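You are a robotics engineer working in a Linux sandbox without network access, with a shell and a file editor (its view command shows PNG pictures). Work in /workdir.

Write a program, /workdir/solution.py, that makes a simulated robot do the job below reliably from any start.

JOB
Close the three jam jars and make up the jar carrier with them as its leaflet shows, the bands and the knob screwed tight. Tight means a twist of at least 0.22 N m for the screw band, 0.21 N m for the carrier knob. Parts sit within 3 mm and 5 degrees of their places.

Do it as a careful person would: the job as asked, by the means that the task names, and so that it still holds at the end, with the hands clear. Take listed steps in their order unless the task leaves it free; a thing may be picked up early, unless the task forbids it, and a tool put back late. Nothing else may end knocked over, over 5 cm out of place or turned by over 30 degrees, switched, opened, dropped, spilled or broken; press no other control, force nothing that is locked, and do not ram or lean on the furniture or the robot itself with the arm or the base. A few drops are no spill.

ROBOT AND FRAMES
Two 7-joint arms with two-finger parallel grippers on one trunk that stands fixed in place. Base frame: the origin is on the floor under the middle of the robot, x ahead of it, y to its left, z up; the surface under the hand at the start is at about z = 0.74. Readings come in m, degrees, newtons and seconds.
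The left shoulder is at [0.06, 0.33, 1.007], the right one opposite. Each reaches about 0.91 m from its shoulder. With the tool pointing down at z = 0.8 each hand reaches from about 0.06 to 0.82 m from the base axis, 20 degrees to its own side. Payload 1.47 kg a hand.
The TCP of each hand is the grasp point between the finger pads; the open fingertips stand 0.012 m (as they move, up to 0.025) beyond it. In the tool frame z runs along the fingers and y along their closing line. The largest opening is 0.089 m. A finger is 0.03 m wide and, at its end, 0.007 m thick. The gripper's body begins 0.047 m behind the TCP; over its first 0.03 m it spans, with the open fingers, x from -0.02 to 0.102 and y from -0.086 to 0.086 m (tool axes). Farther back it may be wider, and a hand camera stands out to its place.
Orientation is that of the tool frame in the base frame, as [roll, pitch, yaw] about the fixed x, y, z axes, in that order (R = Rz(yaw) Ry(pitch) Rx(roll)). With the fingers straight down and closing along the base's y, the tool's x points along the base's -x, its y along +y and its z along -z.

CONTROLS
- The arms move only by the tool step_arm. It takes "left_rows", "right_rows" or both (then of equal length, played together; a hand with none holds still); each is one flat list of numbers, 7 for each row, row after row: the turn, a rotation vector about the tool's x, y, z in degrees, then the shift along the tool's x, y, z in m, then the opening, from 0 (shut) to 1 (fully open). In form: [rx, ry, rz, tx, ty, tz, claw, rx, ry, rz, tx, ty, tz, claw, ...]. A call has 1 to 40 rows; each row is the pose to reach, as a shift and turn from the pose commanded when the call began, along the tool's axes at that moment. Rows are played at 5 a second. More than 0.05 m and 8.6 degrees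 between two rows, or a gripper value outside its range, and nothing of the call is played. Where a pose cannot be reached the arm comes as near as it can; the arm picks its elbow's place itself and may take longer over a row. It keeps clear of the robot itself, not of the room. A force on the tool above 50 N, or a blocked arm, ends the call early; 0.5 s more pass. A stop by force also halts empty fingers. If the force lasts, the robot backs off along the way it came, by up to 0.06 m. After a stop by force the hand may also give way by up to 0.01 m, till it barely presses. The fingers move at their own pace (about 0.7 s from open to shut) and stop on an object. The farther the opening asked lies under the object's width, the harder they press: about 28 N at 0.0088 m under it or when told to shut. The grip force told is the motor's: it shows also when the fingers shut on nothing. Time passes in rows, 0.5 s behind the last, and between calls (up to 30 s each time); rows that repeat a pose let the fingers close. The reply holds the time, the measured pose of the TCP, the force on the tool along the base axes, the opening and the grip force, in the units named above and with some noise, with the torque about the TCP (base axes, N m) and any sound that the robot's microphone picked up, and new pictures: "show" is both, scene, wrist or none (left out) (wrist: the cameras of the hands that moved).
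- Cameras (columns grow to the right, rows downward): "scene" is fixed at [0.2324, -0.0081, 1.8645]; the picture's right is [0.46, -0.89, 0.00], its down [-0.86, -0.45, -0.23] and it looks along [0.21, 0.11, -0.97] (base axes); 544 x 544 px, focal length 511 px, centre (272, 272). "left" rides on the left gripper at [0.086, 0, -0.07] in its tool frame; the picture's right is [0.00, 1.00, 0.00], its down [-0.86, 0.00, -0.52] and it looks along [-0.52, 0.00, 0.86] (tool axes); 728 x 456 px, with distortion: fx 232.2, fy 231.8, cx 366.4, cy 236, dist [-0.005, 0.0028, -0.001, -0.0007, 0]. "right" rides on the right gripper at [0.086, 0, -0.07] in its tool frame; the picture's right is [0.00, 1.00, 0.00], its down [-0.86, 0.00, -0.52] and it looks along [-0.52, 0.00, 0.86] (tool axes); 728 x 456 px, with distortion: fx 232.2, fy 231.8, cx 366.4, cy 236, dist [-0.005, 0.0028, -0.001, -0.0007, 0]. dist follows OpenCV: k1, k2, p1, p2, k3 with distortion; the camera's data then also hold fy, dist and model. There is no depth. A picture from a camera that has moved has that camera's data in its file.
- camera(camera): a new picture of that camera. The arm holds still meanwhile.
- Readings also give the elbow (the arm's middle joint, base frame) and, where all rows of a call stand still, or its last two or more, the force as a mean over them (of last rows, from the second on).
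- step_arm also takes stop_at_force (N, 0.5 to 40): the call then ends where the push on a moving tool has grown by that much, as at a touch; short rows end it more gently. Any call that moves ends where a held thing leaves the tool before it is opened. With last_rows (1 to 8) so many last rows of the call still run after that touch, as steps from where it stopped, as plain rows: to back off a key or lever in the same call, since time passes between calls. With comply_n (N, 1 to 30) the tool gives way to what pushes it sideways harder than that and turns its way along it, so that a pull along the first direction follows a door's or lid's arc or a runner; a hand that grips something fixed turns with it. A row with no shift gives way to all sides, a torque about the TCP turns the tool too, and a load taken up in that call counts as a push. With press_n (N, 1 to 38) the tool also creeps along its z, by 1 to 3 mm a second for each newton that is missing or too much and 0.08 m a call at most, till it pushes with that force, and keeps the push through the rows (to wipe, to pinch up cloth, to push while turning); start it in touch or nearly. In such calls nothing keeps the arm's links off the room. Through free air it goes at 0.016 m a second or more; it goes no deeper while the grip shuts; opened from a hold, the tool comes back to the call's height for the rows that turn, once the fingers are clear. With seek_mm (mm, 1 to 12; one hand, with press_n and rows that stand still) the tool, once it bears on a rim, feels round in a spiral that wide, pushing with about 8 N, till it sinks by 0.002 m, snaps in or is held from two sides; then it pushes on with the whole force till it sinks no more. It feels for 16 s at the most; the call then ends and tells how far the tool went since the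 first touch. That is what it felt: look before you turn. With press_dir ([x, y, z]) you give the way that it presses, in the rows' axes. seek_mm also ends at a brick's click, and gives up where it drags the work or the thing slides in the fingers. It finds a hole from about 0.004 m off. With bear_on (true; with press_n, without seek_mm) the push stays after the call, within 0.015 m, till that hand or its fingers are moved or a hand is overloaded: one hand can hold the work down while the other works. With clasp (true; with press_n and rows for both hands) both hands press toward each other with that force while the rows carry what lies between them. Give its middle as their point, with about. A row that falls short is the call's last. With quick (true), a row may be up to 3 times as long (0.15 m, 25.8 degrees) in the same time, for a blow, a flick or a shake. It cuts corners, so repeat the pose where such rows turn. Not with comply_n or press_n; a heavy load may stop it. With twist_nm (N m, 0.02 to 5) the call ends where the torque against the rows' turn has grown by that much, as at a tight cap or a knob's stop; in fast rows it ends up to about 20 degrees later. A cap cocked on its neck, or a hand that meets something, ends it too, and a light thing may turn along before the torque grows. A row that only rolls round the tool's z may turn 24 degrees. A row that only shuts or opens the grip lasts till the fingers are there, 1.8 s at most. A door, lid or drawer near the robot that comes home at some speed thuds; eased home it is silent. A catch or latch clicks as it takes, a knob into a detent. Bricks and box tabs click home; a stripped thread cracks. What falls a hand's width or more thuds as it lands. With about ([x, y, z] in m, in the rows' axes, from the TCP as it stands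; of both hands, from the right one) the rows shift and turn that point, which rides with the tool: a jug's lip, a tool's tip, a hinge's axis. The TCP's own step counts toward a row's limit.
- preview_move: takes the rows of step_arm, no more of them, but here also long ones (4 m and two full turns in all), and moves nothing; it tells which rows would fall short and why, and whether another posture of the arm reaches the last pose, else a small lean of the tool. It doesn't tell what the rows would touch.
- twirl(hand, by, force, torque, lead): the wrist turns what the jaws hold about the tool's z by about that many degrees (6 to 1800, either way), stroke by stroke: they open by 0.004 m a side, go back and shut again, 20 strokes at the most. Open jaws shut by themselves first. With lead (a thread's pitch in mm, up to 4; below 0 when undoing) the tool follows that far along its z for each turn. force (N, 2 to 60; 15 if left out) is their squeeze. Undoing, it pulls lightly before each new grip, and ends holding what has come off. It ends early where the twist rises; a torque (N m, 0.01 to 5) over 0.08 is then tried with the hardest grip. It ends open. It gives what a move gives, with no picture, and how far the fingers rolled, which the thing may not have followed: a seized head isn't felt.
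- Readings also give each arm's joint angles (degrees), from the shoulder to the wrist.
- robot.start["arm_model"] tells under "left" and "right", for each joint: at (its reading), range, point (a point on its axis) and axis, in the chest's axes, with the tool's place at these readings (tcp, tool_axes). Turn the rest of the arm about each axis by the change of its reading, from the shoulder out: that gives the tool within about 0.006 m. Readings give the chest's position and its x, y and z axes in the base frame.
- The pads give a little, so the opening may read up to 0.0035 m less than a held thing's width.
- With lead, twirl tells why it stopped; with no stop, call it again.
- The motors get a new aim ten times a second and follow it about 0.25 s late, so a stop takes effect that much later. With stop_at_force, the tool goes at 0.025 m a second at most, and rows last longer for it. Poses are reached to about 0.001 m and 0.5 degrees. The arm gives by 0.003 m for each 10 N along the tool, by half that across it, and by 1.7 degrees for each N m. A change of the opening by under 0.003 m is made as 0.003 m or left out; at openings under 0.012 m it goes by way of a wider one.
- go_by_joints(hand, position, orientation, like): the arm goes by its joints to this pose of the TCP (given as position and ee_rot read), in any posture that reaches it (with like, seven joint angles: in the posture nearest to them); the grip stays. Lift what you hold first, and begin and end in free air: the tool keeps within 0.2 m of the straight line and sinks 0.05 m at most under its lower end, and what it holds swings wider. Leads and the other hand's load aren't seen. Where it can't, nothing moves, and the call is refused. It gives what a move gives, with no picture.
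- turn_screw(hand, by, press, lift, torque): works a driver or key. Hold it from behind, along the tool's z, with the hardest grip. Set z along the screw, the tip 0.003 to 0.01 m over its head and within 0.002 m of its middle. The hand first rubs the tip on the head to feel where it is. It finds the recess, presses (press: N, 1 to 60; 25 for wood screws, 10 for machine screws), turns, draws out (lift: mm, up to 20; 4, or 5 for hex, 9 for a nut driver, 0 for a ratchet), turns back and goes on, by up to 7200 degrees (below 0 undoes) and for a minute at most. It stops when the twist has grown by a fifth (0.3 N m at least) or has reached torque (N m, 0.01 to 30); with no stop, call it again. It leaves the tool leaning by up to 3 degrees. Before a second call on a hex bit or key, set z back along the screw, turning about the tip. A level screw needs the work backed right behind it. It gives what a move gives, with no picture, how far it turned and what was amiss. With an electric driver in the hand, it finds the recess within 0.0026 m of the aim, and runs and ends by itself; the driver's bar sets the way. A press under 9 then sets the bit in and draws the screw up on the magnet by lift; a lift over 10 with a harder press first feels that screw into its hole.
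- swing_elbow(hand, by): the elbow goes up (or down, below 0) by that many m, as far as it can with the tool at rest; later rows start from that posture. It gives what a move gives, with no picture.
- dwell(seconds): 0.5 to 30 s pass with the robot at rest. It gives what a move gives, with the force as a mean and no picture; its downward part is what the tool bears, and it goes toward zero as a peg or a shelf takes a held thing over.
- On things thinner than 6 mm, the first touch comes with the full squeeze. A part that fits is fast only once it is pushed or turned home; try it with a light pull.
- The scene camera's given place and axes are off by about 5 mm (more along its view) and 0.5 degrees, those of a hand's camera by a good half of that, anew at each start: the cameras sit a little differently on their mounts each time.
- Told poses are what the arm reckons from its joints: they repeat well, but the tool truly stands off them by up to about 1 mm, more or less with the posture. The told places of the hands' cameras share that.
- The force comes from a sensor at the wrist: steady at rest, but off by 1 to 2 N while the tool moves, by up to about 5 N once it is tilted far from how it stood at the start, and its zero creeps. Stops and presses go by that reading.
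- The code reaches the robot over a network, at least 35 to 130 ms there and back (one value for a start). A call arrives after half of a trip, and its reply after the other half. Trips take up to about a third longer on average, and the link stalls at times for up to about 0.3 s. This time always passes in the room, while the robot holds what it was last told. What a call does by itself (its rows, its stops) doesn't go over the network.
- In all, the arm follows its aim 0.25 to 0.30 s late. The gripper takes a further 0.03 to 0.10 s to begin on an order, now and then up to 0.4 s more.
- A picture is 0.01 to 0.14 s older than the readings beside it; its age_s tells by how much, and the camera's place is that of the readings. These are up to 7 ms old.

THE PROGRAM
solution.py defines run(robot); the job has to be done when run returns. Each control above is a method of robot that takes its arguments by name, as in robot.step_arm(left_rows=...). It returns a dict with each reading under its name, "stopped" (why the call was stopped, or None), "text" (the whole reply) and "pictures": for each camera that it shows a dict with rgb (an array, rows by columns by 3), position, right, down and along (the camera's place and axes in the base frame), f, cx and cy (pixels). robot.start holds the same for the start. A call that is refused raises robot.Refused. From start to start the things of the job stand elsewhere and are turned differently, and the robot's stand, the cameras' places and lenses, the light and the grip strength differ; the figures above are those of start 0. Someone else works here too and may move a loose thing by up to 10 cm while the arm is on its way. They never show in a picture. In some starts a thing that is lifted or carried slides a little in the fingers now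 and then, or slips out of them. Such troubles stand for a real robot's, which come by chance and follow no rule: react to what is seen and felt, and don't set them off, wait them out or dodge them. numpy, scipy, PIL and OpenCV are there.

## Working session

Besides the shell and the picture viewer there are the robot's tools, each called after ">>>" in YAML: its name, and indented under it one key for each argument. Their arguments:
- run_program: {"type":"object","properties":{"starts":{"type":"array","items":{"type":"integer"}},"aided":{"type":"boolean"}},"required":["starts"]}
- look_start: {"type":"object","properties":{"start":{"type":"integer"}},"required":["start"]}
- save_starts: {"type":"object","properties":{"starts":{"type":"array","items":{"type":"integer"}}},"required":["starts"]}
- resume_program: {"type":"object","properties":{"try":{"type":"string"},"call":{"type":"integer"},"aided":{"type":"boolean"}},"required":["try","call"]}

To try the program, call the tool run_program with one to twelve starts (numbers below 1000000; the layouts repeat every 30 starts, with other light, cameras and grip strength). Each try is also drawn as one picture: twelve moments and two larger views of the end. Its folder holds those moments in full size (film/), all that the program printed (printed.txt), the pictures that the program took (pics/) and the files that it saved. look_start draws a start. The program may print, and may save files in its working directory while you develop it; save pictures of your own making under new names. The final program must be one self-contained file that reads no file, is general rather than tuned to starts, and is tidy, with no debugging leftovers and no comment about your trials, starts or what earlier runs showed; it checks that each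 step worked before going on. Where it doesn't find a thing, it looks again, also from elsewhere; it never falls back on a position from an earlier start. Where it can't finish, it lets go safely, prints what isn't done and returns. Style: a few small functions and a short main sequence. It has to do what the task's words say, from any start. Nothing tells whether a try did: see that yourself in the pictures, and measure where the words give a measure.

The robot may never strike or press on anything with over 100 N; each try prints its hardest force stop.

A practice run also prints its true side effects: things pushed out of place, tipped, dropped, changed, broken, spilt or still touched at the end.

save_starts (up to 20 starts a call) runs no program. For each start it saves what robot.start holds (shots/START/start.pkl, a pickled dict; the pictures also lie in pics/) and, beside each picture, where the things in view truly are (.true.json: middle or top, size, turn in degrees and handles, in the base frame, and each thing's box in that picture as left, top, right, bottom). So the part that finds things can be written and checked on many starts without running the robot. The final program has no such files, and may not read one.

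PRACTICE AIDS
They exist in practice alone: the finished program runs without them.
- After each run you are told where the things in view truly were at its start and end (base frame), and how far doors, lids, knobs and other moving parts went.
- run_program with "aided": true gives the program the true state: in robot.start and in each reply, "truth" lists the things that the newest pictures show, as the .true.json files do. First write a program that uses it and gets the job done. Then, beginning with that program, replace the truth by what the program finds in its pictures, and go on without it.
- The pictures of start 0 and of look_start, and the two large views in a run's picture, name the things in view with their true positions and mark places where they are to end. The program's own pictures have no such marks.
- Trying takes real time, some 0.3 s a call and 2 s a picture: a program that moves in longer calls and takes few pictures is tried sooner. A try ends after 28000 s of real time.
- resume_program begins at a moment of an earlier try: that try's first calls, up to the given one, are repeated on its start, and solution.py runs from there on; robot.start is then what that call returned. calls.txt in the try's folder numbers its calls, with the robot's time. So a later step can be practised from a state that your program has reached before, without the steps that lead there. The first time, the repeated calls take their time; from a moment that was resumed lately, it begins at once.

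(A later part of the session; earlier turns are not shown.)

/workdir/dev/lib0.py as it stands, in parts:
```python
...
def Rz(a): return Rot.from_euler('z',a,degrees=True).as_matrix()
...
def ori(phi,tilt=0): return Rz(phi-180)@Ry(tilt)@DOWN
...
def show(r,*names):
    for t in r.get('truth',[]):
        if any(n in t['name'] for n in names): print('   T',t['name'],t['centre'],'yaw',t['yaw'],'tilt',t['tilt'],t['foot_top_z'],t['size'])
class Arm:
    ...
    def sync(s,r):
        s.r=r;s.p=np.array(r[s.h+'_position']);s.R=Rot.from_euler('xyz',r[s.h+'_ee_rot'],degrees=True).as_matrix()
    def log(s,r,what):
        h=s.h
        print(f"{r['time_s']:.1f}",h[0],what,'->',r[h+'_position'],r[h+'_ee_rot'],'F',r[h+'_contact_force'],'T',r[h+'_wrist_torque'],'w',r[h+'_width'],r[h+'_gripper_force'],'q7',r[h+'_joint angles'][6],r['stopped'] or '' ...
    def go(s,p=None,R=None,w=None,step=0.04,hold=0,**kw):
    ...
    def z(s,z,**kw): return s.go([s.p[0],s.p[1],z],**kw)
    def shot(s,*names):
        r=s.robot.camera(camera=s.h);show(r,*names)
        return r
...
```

```bash
cd /workdir; cut -c1-250 runs/009_start4/printed.txt | head -7; grep "^right go\|^left go" runs/003_start0/printed.txt | sed 's/ ->.* q / q /' | head -12; cat > dev/kin.py <<'E'
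import numpy as np,pickle
from scipy.spatial.transform import Rotation as Rot
def fk(m,q,full=False):
    R=np.eye(3);t=np.zeros(3);pts=[];ax=[]
    for a,p,at,qi in zip(m['axis'],m['point'],m['at'],q):
        a=np.array(a);a=a/np.linalg.norm(a);p=np.array(p)
        pts.append(R@p+t);ax.append(R@a)
        Q=Rot.from_rotvec(a*np.radians(qi-at)).as_matrix()
        t=R@(p-Q@p)+t;R=R@Q
    o=np.array([0,0,1.007])
    P=R@np.array(m['tcp'])+t+o;T=R@np.array(m['tool_axes']).T
    return (P,T,np.array(pts)+o,np.array(ax)) if full else (P,T)
E
python3 -c "
import sys;sys.path.insert(0,'dev')
from kin import *
np.set_printoptions(precision=4,suppress=True)
for s in (0,4):
  d=pickle.load(open(f'shots/{s}/start.pkl','rb'))
  for h in('left','right'):
    m=d['arm_model'][h]
    print(s,h,m['at'])
    if s==0:
      P,T,p,a=fk(m,[0]*7,True);print(P,T,p,a,sep='\n')
"
```

```text
3.0 l go [0.35 0.42 1.05] -> [0.3501, 0.4194, 1.0503] [180.0, 0.0, 180.0] F [-0.1, -0.1, 0.1] T [0.01, -0.02, 0.0] w 0.0888 0.0 q7 -164.5  
5.6 r go [ 0.5  -0.1   1.05] -> [0.5004, -0.0999, 1.0502] [-180.0, -0.2, 150.2] F [0.1, 0.1, 0.1] T [-0.01, 0.01, 0.0] w 0.0888 0.1 q7 -112.3  
8.2 r go [ 0.5  -0.1   1.05] -> [0.4996, -0.0997, 1.0501] [-179.8, -0.1, 80.1] F [0.2, -0.1, 0.2] T [0.0, 0.03, 0.01] w 0.0888 0.0 q7 -46.9  
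10.7 r go [ 0.62 -0.05  1.03] -> [0.6197, -0.0495, 1.03] [-180.0, 0.2, 19.8] F [0.2, -0.1, 0.1] T [0.01, 0.03, 0.0] w 0.0888 0.1 q7 24.0  
[{'name': 'jar carrier leaflet', 'centre': [0.939, -0.01, 0.873], 'size': [0.42, 0.193, 0.265], 'yaw': -90.0, 'tilt': 0, 'foot_top_z': [0.74, 1.005]}]
[{'name': 'jar carrier leaflet', 'centre': [0.939, -0.01, 0.873], 'size': [0.42, 0.193, 0.265], 'yaw': -90.0, 'tilt': 0, 'foot_top_z': [0.74, 1.005]}]
12.4 r go [ 0.707 -0.032  0.93 ] -> [0.6467, -0.0444, 0.998] [-180.0, -0.3, 45.6] F [0.5, 0.1, 0.0] T [-0.03, 0.07, 0.0] w 0.0403 0.0 q7 3.6  right hand out of reach, approached as far as the arm can: row 4 (row 4: joint 1 at its end (1 is at the sho
right go [ 0.35 -0.42  1.07] q [41.9, -48.8, -37.8, 129.1, -27.3, 92.6, -166.6] None
left go [0.55 0.12 1.  ] q [32.4, -6.8, -6.4, 130.8, -33.4, 28.0, -128.4] None
left go [0.66 0.2  1.03] q [26.4, 5.2, -13.3, 114.5, -14.2, 27.2, -155.9] None
left go [0.66 0.04 1.03] q [36.2, 16.5, -7.8, 98.1, -23.9, 36.8, -135.2] None
left go [0.62 0.2  0.96] q [25.3, 3.5, -12.4, 128.2, -25.5, 15.7, -144.5] None
left go [0.62 0.05 0.96] q [39.7, 13.9, -11.2, 112.9, -32.7, 26.2, -124.4] None
left go [0.5  0.2  1.05] q [28.2, -4.5, -11.3, 108.2, -0.7, 75.9, -163.0] None
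left go [0.5  0.09 0.95] q [33.3, 6.8, -5.0, 111.6, 0.6, 61.6, -152.0] None
left go [0.44 0.09 0.9 ] q [35.0, 0.6, -2.8, 127.9, 0.0, 51.3, -147.9] None
left go [0.44 0.09 0.95] q [34.8, -2.9, -2.5, 123.2, -0.1, 59.6, -147.9] None
left go [0.508 0.4   0.95 ] q [76.9, -15.8, -80.8, 121.5, -17.5, 62.3, -175.5] None
left go [0.508 0.4   0.85 ] q [96.2, -29.7, -101.2, 127.8, -37.6, 52.5, -161.6] None
0 left [37.29, -21.25, -14.87, 117.7, -5.37, 82.83, -155.89]
[-0.041   0.33    1.8894]
[[-1.      0.      0.0001]
 [-0.     -1.     -0.0001]
 [ 0.0001 -0.0001  1.    ]]
[[ 0.06    0.33    1.007 ]
 [ 0.06    0.33    1.007 ]
 [ 0.06    0.33    1.3   ]
 [ 0.1125  0.33    1.3   ]
 [ 0.035   0.3299  1.6425]
 [ 0.035   0.3299  1.6425]
 [-0.041   0.33    1.7396]]
[[ 0.      0.     -1.    ]
 [-0.0001  1.      0.    ]
 [-0.0001  0.     -1.    ]
 [-0.0001  1.      0.    ]
 [-0.      0.0001 -1.    ]
 [-0.0001  1.      0.0001]
 [-0.0001  0.0001 -1.    ]]
0 right [49.58, -17.22, -11.72, 116.53, -3.49, 80.31, -141.05]
[-0.0411 -0.3301  1.8893]
[[-1.     -0.0001 -0.    ]
 [ 0.0001 -1.     -0.0001]
 [-0.     -0.0001  1.    ]]
[[ 0.06   -0.33    1.007 ]
 [ 0.06   -0.33    1.007 ]
 [ 0.0601 -0.33    1.3   ]
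 [ 0.1125 -0.33    1.3   ]
 [ 0.0349 -0.33    1.6425]
 [ 0.0349 -0.33    1.6425]
 [-0.041  -0.33    1.7395]]
[[ 0.      0.      1.    ]
 [ 0.      1.      0.    ]
 [-0.      0.      1.    ]
 [ 0.0001  1.      0.    ]
 [-0.0001 -0.      1.    ]
 [ 0.0001  1.      0.    ]
 [-0.     -0.0001  1.    ]]
4 left [60.99, -22.45, -22.28, 119.89, -8.43, 81.14, -138.45]
4 right [83.17, -43.28, -57.2, 127.37, -35.72, 81.62, -139.32]
```

```bash
cd /workdir; cat >> dev/lib0.py <<'E'
SH={'left':np.array([0.06,0.33,1.007]),'right':np.array([0.06,-0.33,1.007])}
def planar(h,p,R):
    w7=np.array(p)-0.247*R[:,2]-SH[h];az=np.arctan2(w7[1],w7[0]);u=np.array([np.cos(az),np.sin(az),0])
    t=np.arctan2(R[:,2]@u,-R[2,2])
    r=np.hypot(*w7[:2])-0.076*np.cos(t);z=w7[2]-0.076*np.sin(t)
    a,b=0.29767,0.35116;d=np.hypot(r,z)
    e=np.arccos(np.clip((d*d-a*a-b*b)/(2*a*b),-1,1))
    s=np.arctan2(r,z)-np.arctan2(b*np.sin(e),a+b*np.cos(e))
    q2=np.degrees(s)-10.16;q4=np.degrees(e)+10.16+12.75;q6=180-np.degrees(t)-q2-q4
    phi=np.degrees(np.arctan2(R[1,1],R[0,1]))+90
    sg=1 if h=='right' else -1
    q7=(sg*(np.degrees(az)-phi)+180)%360-180
    return [float(x) for x in (sg*np.degrees(az),q2,0,q4,0,q6,q7)]
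def jgo(s,p,R,like=None):
    like=like or planar(s.h,p,R)
    r=s.robot.go_by_joints(hand=s.h,position=[float(x) for x in p],orientation=[float(x) for x in Rot.from_matrix(R).as_euler('xyz',degrees=True)],like=like)
    s.sync(r);s.p=np.array(p,float);s.R=R;s.log(r,f'jgo {np.round(like)} {r[s.h+"_joint angles"]}');return r
Arm.jgo=jgo
E
python3 -c "
import sys;sys.path.insert(0,'dev')
from kin import *
from lib0 import *
d=pickle.load(open(f'shots/0/start.pkl','rb'))
for h in('left','right'):
  for p,R in(([0.5,0.1,0.9],ori(40)),([0.75,0,0.8],ori(-25 if h=='left' else 25,25))):
    q=planar(h,p,R);P,T=fk(d['arm_model'][h],q);print(np.round(q),P-p,np.abs(T-R).max())
print(ori(0,20))
"
cat dev/lib0.py > solution.py; cat >> solution.py <<'E'
def run(robot):
    L=Arm(robot,'left');R=Arm(robot,'right')
    L.jgo([0.3,0.55,1.05],ori(-90))
    R.jgo([0.55,-0.1,1.0],ori(25))
    R.go([0.707,-0.032,0.92],ori(25,10),w=0.04,hold=2)
    show(R.shot(),'jar carrier')
    R.z(0.885,hold=2);R.go(w=0,hold=4);R.shot('jar carrier')
    R.z(0.90,step=0.005,hold=5);R.shot('jar carrier')
    R.go([0.645,-0.032,0.90],Rz(40)@R.R,step=0.01,hold=3);R.shot('jar carrier')
    R.z(0.875,stop_at_force=5);R.go(w=0.04,hold=3);R.z(0.95);R.shot('jar carrier')
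E
```

```text
[ 28.   9.   0. 117.   0.  54.  68.] [6.56066292e-05 3.21574098e-05 1.71062139e-04] 8.127078716124725e-05
[26. 55.  0. 71.  0. 29.  1.] [-0.00051743 -0.00102834  0.00014904] 0.004839313348297625
[44. 32.  0. 85.  0. 64.  4.] [ 0.00013047 -0.00013016  0.00028448] 0.00010463884248404974
[26. 55.  0. 71.  0. 29.  1.] [-0.00048886  0.00086917  0.00026623] 0.004670680265119062
[[ 9.39692621e-01  1.22464680e-16  3.42020143e-01]
 [ 1.15079156e-16 -1.00000000e+00  4.18853874e-17]
 [ 3.42020143e-01  0.00000000e+00 -9.39692621e-01]]
```

```bash
cd /workdir && ls && cat dev/lib0.py && sed -n '/^def run/,$p' solution.py
```

```text
dev
m_scene.png
pics
runs
shots
solution.py
start0
stats.py
t.png
t2.png
import numpy as np, json, pickle
from scipy.spatial.transform import Rotation as Rot
DOWN=np.diag([-1.,1,-1])
def Rz(a): return Rot.from_euler('z',a,degrees=True).as_matrix()
def Ry(a): return Rot.from_euler('y',a,degrees=True).as_matrix()
def Rx(a): return Rot.from_euler('x',a,degrees=True).as_matrix()
def ori(phi,tilt=0): return Rz(phi-180)@Ry(tilt)@DOWN
W=0.0887
def tip(w): 
    y=0.035465-(W-w)/2
    return 0.012+np.sqrt(0.055**2-y*y)-0.04204
def extra(r):
    return ' | '.join(l for l in r['text'].split('\n') if not l.startswith(('left_','right_','chest','time_s')) and 'joints allow' not in l and not l.startswith('truth'))[:400]
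def show(r,*names):
    for t in r.get('truth',[]):
        if any(n in t['name'] for n in names): print('   T',t['name'],t['centre'],'yaw',t['yaw'],'tilt',t['tilt'],t['foot_top_z'],t['size'])
class Arm:
    def __init__(s,robot,h):
        s.robot=robot;s.h=h;s.sync(robot.start);s.grip=1.0
    def sync(s,r):
        s.r=r;s.p=np.array(r[s.h+'_position']);s.R=Rot.from_euler('xyz',r[s.h+'_ee_rot'],degrees=True).as_matrix()
    def log(s,r,what):
        h=s.h
        print(f"{r['time_s']:.1f}",h[0],what,'->',r[h+'_position'],r[h+'_ee_rot'],'F',r[h+'_contact_force'],'T',r[h+'_wrist_torque'],'w',r[h+'_width'],r[h+'_gripper_force'],'q7',r[h+'_joint angles'][6],r['stopped'] or '',extra(r))
    def go(s,p=None,R=None,w=None,step=0.04,hold=0,**kw):
        p=s.p if p is None else np.array(p,float);R=s.R if R is None else R
        if w is not None:s.grip=min(1,w/W)
        rv=Rot.from_matrix(s.R.T@R).as_rotvec(degrees=True);t=s.R.T@(p-s.p)
        n=int(max(1,np.ceil(np.linalg.norm(t)/step),np.ceil(np.linalg.norm(rv)/8)))
        rows=[]
        for i in list(range(1,n+1))+[n]*hold: rows+=[*(rv*i/n),*(t*i/n),s.grip]
        r=s.robot.step_arm(**{s.h+'_rows':[float(x) for x in rows]},**kw)
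        s.r=r
        if r['stopped'] or 'press_n' in kw: s.sync(r)
        else: s.p,s.R=p,R
        s.log(r,f'go {np.round(p,4)}')
        return r
    def z(s,z,**kw): return s.go([s.p[0],s.p[1],z],**kw)
    def shot(s,*names):
        r=s.robot.camera(camera=s.h);show(r,*names)
        return r
    def twirl(s,**kw):
        r=s.robot.twirl(hand=s.h,**kw);s.sync(r);s.log(r,f'twirl {kw}');s.grip=r[s.h+'_width']/W;return r
SH={'left':np.array([0.06,0.33,1.007]),'right':np.array([0.06,-0.33,1.007])}
def planar(h,p,R):
    w7=np.array(p)-0.247*R[:,2]-SH[h];az=np.arctan2(w7[1],w7[0]);u=np.array([np.cos(az),np.sin(az),0])
    t=np.arctan2(R[:,2]@u,-R[2,2])
    r=np.hypot(*w7[:2])-0.076*np.cos(t);z=w7[2]-0.076*np.sin(t)
    a,b=0.29767,0.35116;d=np.hypot(r,z)
    e=np.arccos(np.clip((d*d-a*a-b*b)/(2*a*b),-1,1))
    s=np.arctan2(r,z)-np.arctan2(b*np.sin(e),a+b*np.cos(e))
    q2=np.degrees(s)-10.16;q4=np.degrees(e)+10.16+12.75;q6=180-np.degrees(t)-q2-q4
    phi=np.degrees(np.arctan2(R[1,1],R[0,1]))+90
    sg=1 if h=='right' else -1
    q7=(sg*(np.degrees(az)-phi)+180)%360-180
    return [float(x) for x in (sg*np.degrees(az),q2,0,q4,0,q6,q7)]
def jgo(s,p,R,like=None):
    like=like or planar(s.h,p,R)
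    r=s.robot.go_by_joints(hand=s.h,position=[float(x) for x in p],orientation=[float(x) for x in Rot.from_matrix(R).as_euler('xyz',degrees=True)],like=like)
    s.sync(r);s.p=np.array(p,float);s.R=R;s.log(r,f'jgo {np.round(like)} {r[s.h+"_joint angles"]}');return r
Arm.jgo=jgo
def run(robot):
    L=Arm(robot,'left');R=Arm(robot,'right')
    L.jgo([0.3,0.55,1.05],ori(-90))
    R.jgo([0.55,-0.1,1.0],ori(25))
    R.go([0.707,-0.032,0.92],ori(25,10),w=0.04,hold=2)
    show(R.shot(),'jar carrier')
    R.z(0.885,hold=2);R.go(w=0,hold=4);R.shot('jar carrier')
    R.z(0.90,step=0.005,hold=5);R.shot('jar carrier')
    R.go([0.645,-0.032,0.90],Rz(40)@R.R,step=0.01,hold=3);R.shot('jar carrier')
    R.z(0.875,stop_at_force=5);R.go(w=0.04,hold=3);R.z(0.95);R.shot('jar carrier')
```

>>> run_program:
  starts: [4]
  aided: true

```text
start 4: the program ran to its end; ended at 23 s after 15 calls; force stops 0; side effects: none; picture: runs/010_start4/film.png
truly, at the start (base frame, m): jar carrier middle [0.707, -0.032, 0.813], turned -81.0 degrees; glass-top jar middle [0.543, 0.067, 0.782], turned 96.0 degrees; sealing ring middle [0.564, -0.211, 0.756], turned -85.0 degrees; glass disc lid middle [0.46, -0.277, 0.746], turned 91.0 degrees; glass-top jar middle [0.449, 0.211, 0.782], turned -50.0 degrees; sealing ring middle [0.571, -0.293, 0.756], turned -85.0 degrees; glass disc lid middle [0.866, -0.315, 0.746], turned -104.0 degrees; glass-top jar middle [0.454, 0.43, 0.782], turned 73.0 degrees; sealing ring middle [0.579, -0.374, 0.756], turned -85.0 degrees; glass disc lid middle [0.434, -0.049, 0.746], turned -10.0 degrees; wooden sleeve middle [0.658, -0.422, 0.77], turned -30.0 degrees; screw band middle [0.451, 0.111, 0.753], turned 136.0 degrees; screw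 band middle [0.656, 0.239, 0.753], turned 38.0 degrees; screw band middle [0.627, 0.456, 0.753], turned 43.0 degrees; carrier knob middle [0.51, -0.054, 0.755], turned 124.0 degrees; ribbed drying board middle [0.571, -0.293, 0.747], turned -85.0 degrees
truly, at the end (base frame, m): jar carrier middle [0.693, -0.109, 0.813], turned -79.0 degrees; glass-top jar middle [0.543, 0.067, 0.782], turned 96.0 degrees; sealing ring middle [0.564, -0.211, 0.756], turned -85.0 degrees; glass disc lid middle [0.46, -0.277, 0.746], turned 91.0 degrees; glass-top jar middle [0.449, 0.211, 0.782], turned -50.0 degrees; sealing ring middle [0.571, -0.293, 0.756], turned -85.0 degrees; glass disc lid middle [0.866, -0.315, 0.746], turned -104.0 degrees; glass-top jar middle [0.454, 0.43, 0.782], turned 73.0 degrees; sealing ring middle [0.579, -0.374, 0.756], turned -85.0 degrees; glass disc lid middle [0.434, -0.049, 0.746], turned -10.0 degrees; wooden sleeve middle [0.658, -0.422, 0.77], turned -30.0 degrees; screw band middle [0.451, 0.111, 0.753], turned 136.0 degrees; screw band middle [0.656, 0.239, 0.753], turned 38.0 degrees; screw band middle [0.627, 0.456, 0.753], turned 43.0 degrees; carrier knob middle [0.51, -0.054, 0.755], turned 124.0 degrees; jar carrier leaflet middle [0.939, -0.01, 0.873], turned -90.0 degrees
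.0 l jgo [ -43.  -30.    0.  131.    0.   79. -133.] [-39.4, -30.2, -2.4, 131.3, -1.2, 78.8, -131.2] -> [0.3, 0.5499, 1.0503] [-179.9, 0.1, -90.0] F [0.0, -0.3, -0.1] T [0.04, 0.0, -0.01] w 0.0888 0.1 q7 -131.2  
6.5 r jgo [25. 13.  0. 96.  0. 72.  0.] [25.8, 12.9, -0.7, 95.3, 0.1, 71.9, -0.1] -> [0.5503, -0.0997, 1.0003] [180.0, 0.1, 25.2] F [0.0, 0.0, -0.1] T [-0.02, 0.0, 0.0] w 0.0888 0.0 q7 -0.1  
8.6 r go [ 0.707 -0.032  0.92 ] -> [0.7066, -0.0325, 0.92] [179.9, -10.1, 25.1] F [-0.1, -0.2, 0.2] T [0.02, 0.01, -0.01] w 0.0403 0.0 q7 -0.4  
   T jar carrier [0.693, -0.109, 0.813] yaw -79.0 tilt 0 [0.74, 0.887] [0.2, 0.2, 0.147]
   T jar carrier leaflet [0.939, -0.01, 0.873] yaw -90.0 tilt 0 [0.74, 1.005] [0.42, 0.193, 0.265]
10.0 r go [ 0.707 -0.032  0.885] -> [0.707, -0.032, 0.8848] [179.9, -10.1, 25.1] F [0.1, 0.0, 0.0] T [-0.02, 0.03, -0.01] w 0.0403 0.1 q7 -0.4  
12.1 r go [ 0.707 -0.032  0.885] -> [0.707, -0.0321, 0.885] [179.9, -10.1, 25.1] F [0.0, 0.0, 0.0] T [-0.02, 0.02, -0.01] w 0.0 19.0 q7 -0.4  
   T jar carrier [0.693, -0.109, 0.813] yaw -79.0 tilt 0 [0.74, 0.887] [0.2, 0.2, 0.147]
   T jar carrier leaflet [0.939, -0.01, 0.873] yaw -90.0 tilt 0 [0.74, 1.005] [0.42, 0.193, 0.265]
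14.7 r go [ 0.707 -0.032  0.9  ] -> [0.7069, -0.0319, 0.8999] [179.9, -10.1, 25.1] F [0.0, 0.2, 0.0] T [-0.03, 0.02, -0.01] w 0.0 19.1 q7 -0.4  
   T jar carrier [0.693, -0.109, 0.813] yaw -79.0 tilt 0 [0.74, 0.887] [0.2, 0.2, 0.147]
   T jar carrier leaflet [0.939, -0.01, 0.873] yaw -90.0 tilt 0 [0.74, 1.005] [0.42, 0.193, 0.265]
17.5 r go [ 0.645 -0.032  0.9  ] -> [0.6449, -0.0316, 0.9003] [179.9, -10.1, 65.0] F [0.2, 0.0, 0.0] T [0.0, 0.03, 0.0] w 0.0 19.1 q7 -39.6  
   T jar carrier [0.693, -0.109, 0.813] yaw -79.0 tilt 0 [0.74, 0.887] [0.2, 0.2, 0.147]
   T jar carrier leaflet [0.939, -0.01, 0.873] yaw -90.0 tilt 0 [0.74, 1.005] [0.42, 0.193, 0.265]
19.3 r go [ 0.645 -0.032  0.875] -> [0.645, -0.0315, 0.8752] [179.9, -10.1, 65.0] F [0.0, -0.2, 0.1] T [0.02, 0.0, -0.01] w 0.0 19.9 q7 -39.7  
21.2 r go [ 0.645 -0.032  0.875] -> [0.6449, -0.0315, 0.8752] [179.9, -10.1, 65.0] F [-0.1, -0.1, 0.1] T [0.0, -0.01, -0.02] w 0.04 0.1 q7 -39.7  
22.5 r go [ 0.645 -0.032  0.95 ] -> [0.6453, -0.0322, 0.9506] [179.9, -10.1, 65.0] F [0.3, -0.1, 0.1] T [0.0, 0.06, 0.02] w 0.04 0.0 q7 -39.1  
   T jar carrier [0.693, -0.109, 0.813] yaw -79.0 tilt 0 [0.74, 0.887] [0.2, 0.2, 0.147]
   T jar carrier leaflet [0.939, -0.01, 0.873] yaw -90.0 tilt 0 [0.74, 1.005] [0.42, 0.193, 0.265]
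```

```bash
cd /workdir && cat dev/lib0.py > solution.py && cat >> solution.py <<'E'
def T(r,name): return [t for t in r['truth'] if t['name']==name]
def run(robot):
    L=Arm(robot,'left');R=Arm(robot,'right')
    L.jgo([0.3,0.55,1.05],ori(-90))
    R.jgo([0.55,-0.1,1.0],ori(25))
    R.go([0.707,-0.032,0.94],ori(25,10),w=0.04,hold=2)
    c=T(R.shot('jar carrier'),'jar carrier')[0]['centre']
    R.go([c[0],c[1],0.94],ori(25,0),hold=2)
    R.z(0.885,hold=2);R.go(w=0,hold=4);R.shot('jar carrier')
    R.z(0.90,step=0.005,hold=5);R.shot('jar carrier')
    R.go([c[0]-0.0,c[1]+0.07,0.90],Rz(40)@R.R,step=0.01,hold=3);R.shot('jar carrier')
    R.z(0.875,stop_at_force=5);R.go(w=0.04,hold=3);R.z(0.95);R.shot('jar carrier')
E
```

```text
(no output)
```

>>> run_program:
  starts: [4]
  aided: true

```text
start 4: the program ran to its end; ended at 23 s after 16 calls; force stops 0; side effects: none; picture: runs/011_start4/film.png
truly, at the start (base frame, m): jar carrier middle [0.707, -0.032, 0.813], turned -81.0 degrees; glass-top jar middle [0.543, 0.067, 0.782], turned 96.0 degrees; sealing ring middle [0.564, -0.211, 0.756], turned -85.0 degrees; glass disc lid middle [0.46, -0.277, 0.746], turned 91.0 degrees; glass-top jar middle [0.449, 0.211, 0.782], turned -50.0 degrees; sealing ring middle [0.571, -0.293, 0.756], turned -85.0 degrees; glass disc lid middle [0.866, -0.315, 0.746], turned -104.0 degrees; glass-top jar middle [0.454, 0.43, 0.782], turned 73.0 degrees; sealing ring middle [0.579, -0.374, 0.756], turned -85.0 degrees; glass disc lid middle [0.434, -0.049, 0.746], turned -10.0 degrees; wooden sleeve middle [0.658, -0.422, 0.77], turned -30.0 degrees; screw band middle [0.451, 0.111, 0.753], turned 136.0 degrees; screw band middle [0.656, 0.239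, 0.753], turned 38.0 degrees; screw band middle [0.627, 0.456, 0.753], turned 43.0 degrees; carrier knob middle [0.51, -0.054, 0.755], turned 124.0 degrees; ribbed drying board middle [0.571, -0.293, 0.747], turned -85.0 degrees
truly, at the end (base frame, m): jar carrier middle [0.712, -0.012, 0.813], turned -70.0 degrees; glass-top jar middle [0.543, 0.067, 0.782], turned 96.0 degrees; sealing ring middle [0.564, -0.211, 0.756], turned -85.0 degrees; glass disc lid middle [0.46, -0.277, 0.746], turned 91.0 degrees; glass-top jar middle [0.449, 0.211, 0.782], turned -50.0 degrees; sealing ring middle [0.571, -0.293, 0.756], turned -85.0 degrees; glass disc lid middle [0.866, -0.315, 0.746], turned -104.0 degrees; glass-top jar middle [0.454, 0.43, 0.782], turned 73.0 degrees; sealing ring middle [0.579, -0.374, 0.756], turned -85.0 degrees; glass disc lid middle [0.434, -0.049, 0.746], turned -10.0 degrees; wooden sleeve middle [0.658, -0.422, 0.77], turned -30.0 degrees; screw band middle [0.451, 0.111, 0.753], turned 136.0 degrees; screw band middle [0.656, 0.239, 0.753], turned 38.0 degrees; screw band middle [0.627, 0.456, 0.753], turned 43.0 degrees; carrier knob middle [0.51, -0.054, 0.755], turned 124.0 degrees; jar carrier leaflet middle [0.939, -0.01, 0.873], turned -90.0 degrees
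7 -0.032  0.94 ] -> [0.7064, -0.0326, 0.9398] [179.9, -2.6, 25.0] F [-0.1, 0.2, 0.1] T [-0.04, 0.0, -0.02] w 0.0403 0.1 q7 -0.2  
11.8 r go [ 0.707 -0.032  0.885] -> [0.708, -0.032, 0.8847] [179.9, -2.6, 25.0] F [0.0, 0.1, 0.0] T [-0.02, 0.0, -0.01] w 0.0403 0.0 q7 -0.3  
13.8 r go [ 0.707 -0.032  0.885] -> [0.7079, -0.0316, 0.8848] [179.9, -2.6, 24.9] F [-0.2, 0.0, 0.0] T [-0.02, -0.03, -0.06] w 0.0077 25.9 q7 -0.2  
   T jar carrier [0.707, -0.032, 0.813] yaw -81.0 tilt 0 [0.74, 0.887] [0.2, 0.2, 0.147]
   T jar carrier leaflet [0.939, -0.01, 0.873] yaw -90.0 tilt 0 [0.74, 1.005] [0.42, 0.193, 0.265]
16.5 r go [ 0.707 -0.032  0.9  ] -> [0.7064, -0.0317, 0.8918] [179.9, -2.1, 24.9] F [-2.2, -0.4, -14.2] T [-0.02, 0.08, -0.02] w 0.0077 25.9 q7 -0.2  
   T jar carrier [0.706, -0.032, 0.813] yaw -80.0 tilt 0 [0.74, 0.887] [0.2, 0.2, 0.147]
   T jar carrier leaflet [0.939, -0.01, 0.873] yaw -90.0 tilt 0 [0.74, 1.005] [0.42, 0.193, 0.265]
17.9 r go [0.707 0.038 0.9  ] -> [0.7095, -0.0121, 0.8961] [179.2, -2.7, 37.5] F [3.7, -1.7, -11.3] T [-0.03, -0.05, -0.01] w 0.0077 25.6 q7 -11.2  right hand out of reach, approached as far as the arm can: row 3 (row 3: the arm is stretched; short by 0.004 m and 2.0 degrees)
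   T jar carrier [0.71, -0.012, 0.815] yaw -70.0 tilt 1 [0.739, 0.89] [0.2, 0.2, 0.147]
   T jar carrier leaflet [0.939, -0.01, 0.873] yaw -90.0 tilt 0 [0.74, 1.005] [0.42, 0.193, 0.265]
19.4 r go [0.707 0.038 0.875] -> [0.7121, -0.0114, 0.8952] [179.2, -3.6, 37.5] F [-3.8, -1.5, -6.5] T [-0.03, 0.09, -0.01] w 0.0077 25.6 q7 -11.2 stopped in row 1 (right hand): the force on the tool changed by as much as was asked; the commanded pose now lies on the row's line, as far along as the tool got stopped in row 1 (right hand): the force on the tool changed by as much as was asked; the commanded pose now lies on the row's line, as far along as the tool got
21.8 r go [ 0.7121 -0.0114  0.8952] -> [0.7121, -0.0114, 0.8951] [179.2, -3.6, 37.5] F [0.2, 0.1, 0.0] T [-0.03, 0.03, -0.01] w 0.0403 0.1 q7 -11.2  
22.7 r go [ 0.7121 -0.0114  0.95  ] -> [0.7102, -0.0124, 0.9136] [179.2, -3.6, 37.5] F [-0.2, 0.0, 0.2] T [-0.01, -0.02, -0.01] w 0.0403 0.1 q7 -11.4  right hand out of reach, approached as far as the arm can: row 1 (row 1: the arm is stretched; short by 0.01 m and 0.0 degrees)
   T jar carrier [0.712, -0.012, 0.813] yaw -70.0 tilt 0 [0.74, 0.887] [0.2, 0.2, 0.147]
   T jar carrier leaflet [0.939, -0.01, 0.873] yaw -90.0 tilt 0 [0.74, 1.005] [0.42, 0.193, 0.265]
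```

```bash
cd /workdir && ls runs/003_start0/pics | head -80 && ls runs/011_start4/pics && cat dev/mont.py dev/geo.py dev/truth.py
```

```text
000_left.json
000_left.png
000_right.json
000_right.png
000_scene.json
000_scene.png
003_left.json
003_left.png
006_left.json
006_left.png
008_left.json
008_left.png
010_left.json
010_left.png
013_left.json
013_left.png
015_scene.json
015_scene.png
017_left.json
017_left.png
019_left.json
019_left.png
023_left.json
023_left.png
025_left.json
025_left.png
027_left.json
027_left.png
029_left.json
029_left.png
032_left.json
032_left.png
034_left.json
034_left.png
039_right.json
039_right.png
041_right.json
041_right.png
045_right.json
045_right.png
047_right.json
047_right.png
051_right.json
051_right.png
053_right.json
053_right.png
000_left.json
000_left.png
000_right.json
000_right.png
000_scene.json
000_scene.png
005_right.json
005_right.png
010_right.json
010_right.png
012_right.json
012_right.png
015_right.json
015_right.png
019_right.json
019_right.png
import sys
from PIL import Image,ImageDraw
# usage: mont.py out cols scale files...
out,cols,sc=sys.argv[1],int(sys.argv[2]),float(sys.argv[3]);fs=sys.argv[4:]
ims=[]
for f in fs:
    box=None
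    if ':' in f: f,b=f.split(':');box=tuple(map(int,b.split(',')))
    im=Image.open(f).convert('RGB')
    if box: im=im.crop(box)
    im=im.resize((int(im.width*sc),int(im.height*sc)),Image.LANCZOS)
    ImageDraw.Draw(im).text((3,3),f.split('/')[-1],fill=(255,255,0))
    ims.append(im)
w=max(i.width for i in ims);h=max(i.height for i in ims)
W=Image.new('RGB',(w*cols,h*((len(ims)+cols-1)//cols)))
for k,i in enumerate(ims):W.paste(i,(w*(k%cols),h*(k//cols)))
W.save(out)
import json,pickle,numpy as np,cv2
from PIL import Image
def loadpic(path):
    p=json.load(open(path[:-4]+'.json'))
    for k in('position','right','down','along','dist'):
        if k in p:p[k]=np.array(p[k],float)
    p['rgb']=np.array(Image.open(path).convert('RGB'))
    return p
def project(p,X):
    X=np.atleast_2d(X)-p['position']
    z=X@p['along'];x=X@p['right']/z;y=X@p['down']/z
    if 'dist' in p:
        k1,k2,p1,p2,k3=p['dist'];r=x*x+y*y;g=1+k1*r+k2*r*r+k3*r**3
        x,y=x*g+2*p1*x*y+p2*(r+2*x*x),y*g+p1*(r+2*y*y)+2*p2*x*y
    return np.c_[x*p['f']+p['cx'],y*p.get('fy',p['f'])+p['cy']]
def ray(p,uv):
    uv=np.atleast_2d(uv).astype(float)
    K=np.array([[p['f'],0,p['cx']],[0,p.get('fy',p['f']),p['cy']],[0,0,1]])
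    n=cv2.undistortPoints(uv[:,None],K,p.get('dist',np.zeros(5)))[:,0]
    return n[:,:1]*p['right']+n[:,1:]*p['down']+p['along']
def onplane(p,uv,z):
    d=ray(p,uv);return p['position']+d*((z-p['position'][2])/d[:,2:])
def tri(ps,uvs):
    A=np.zeros((3,3));b=np.zeros(3)
    for p,uv in zip(ps,uvs):
        d=ray(p,uv)[0];d/=np.linalg.norm(d);M=np.eye(3)-np.outer(d,d);A+=M;b+=M@p['position']
    return np.linalg.solve(A,b)
import json,numpy as np
def truth(s):
    T={}
    for c in ('scene','left','right'):
        for t in json.load(open(f'/workdir/shots/{s}/pics/000_{c}.true.json'))['things']:
            T[(t['name'],tuple(t['centre']))]=t
    return list(T.values())
```

View /workdir/runs/011_start4/film.png

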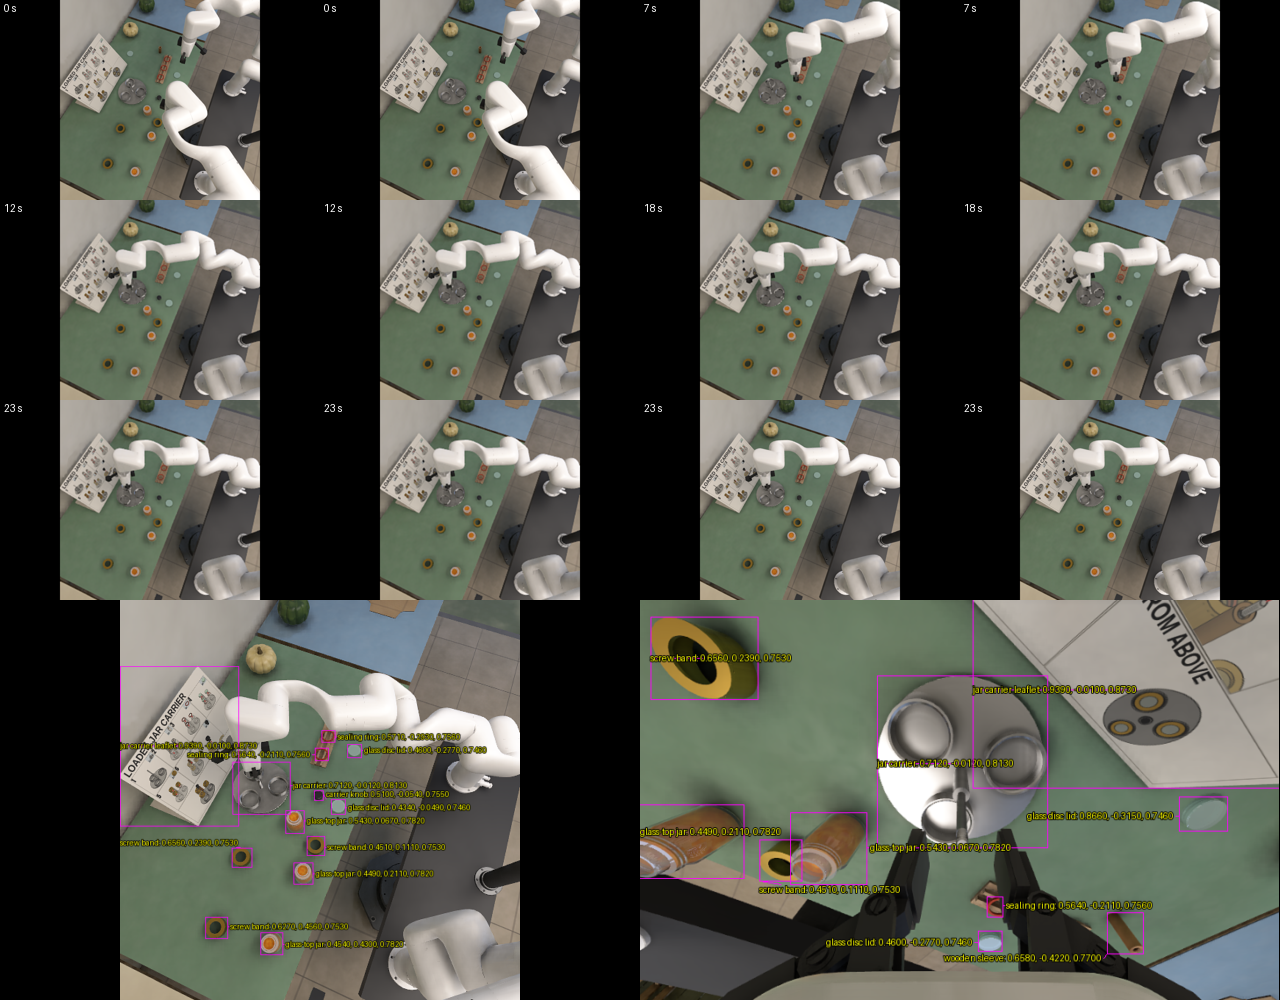

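```bash
cd /workdir && python3 dev/mont.py t.png 2 1 runs/003_start0/pics/006_left.png runs/003_start0/pics/008_left.png runs/003_start0/pics/010_left.png runs/003_start0/pics/013_left.png
```

```text
(no output)
```

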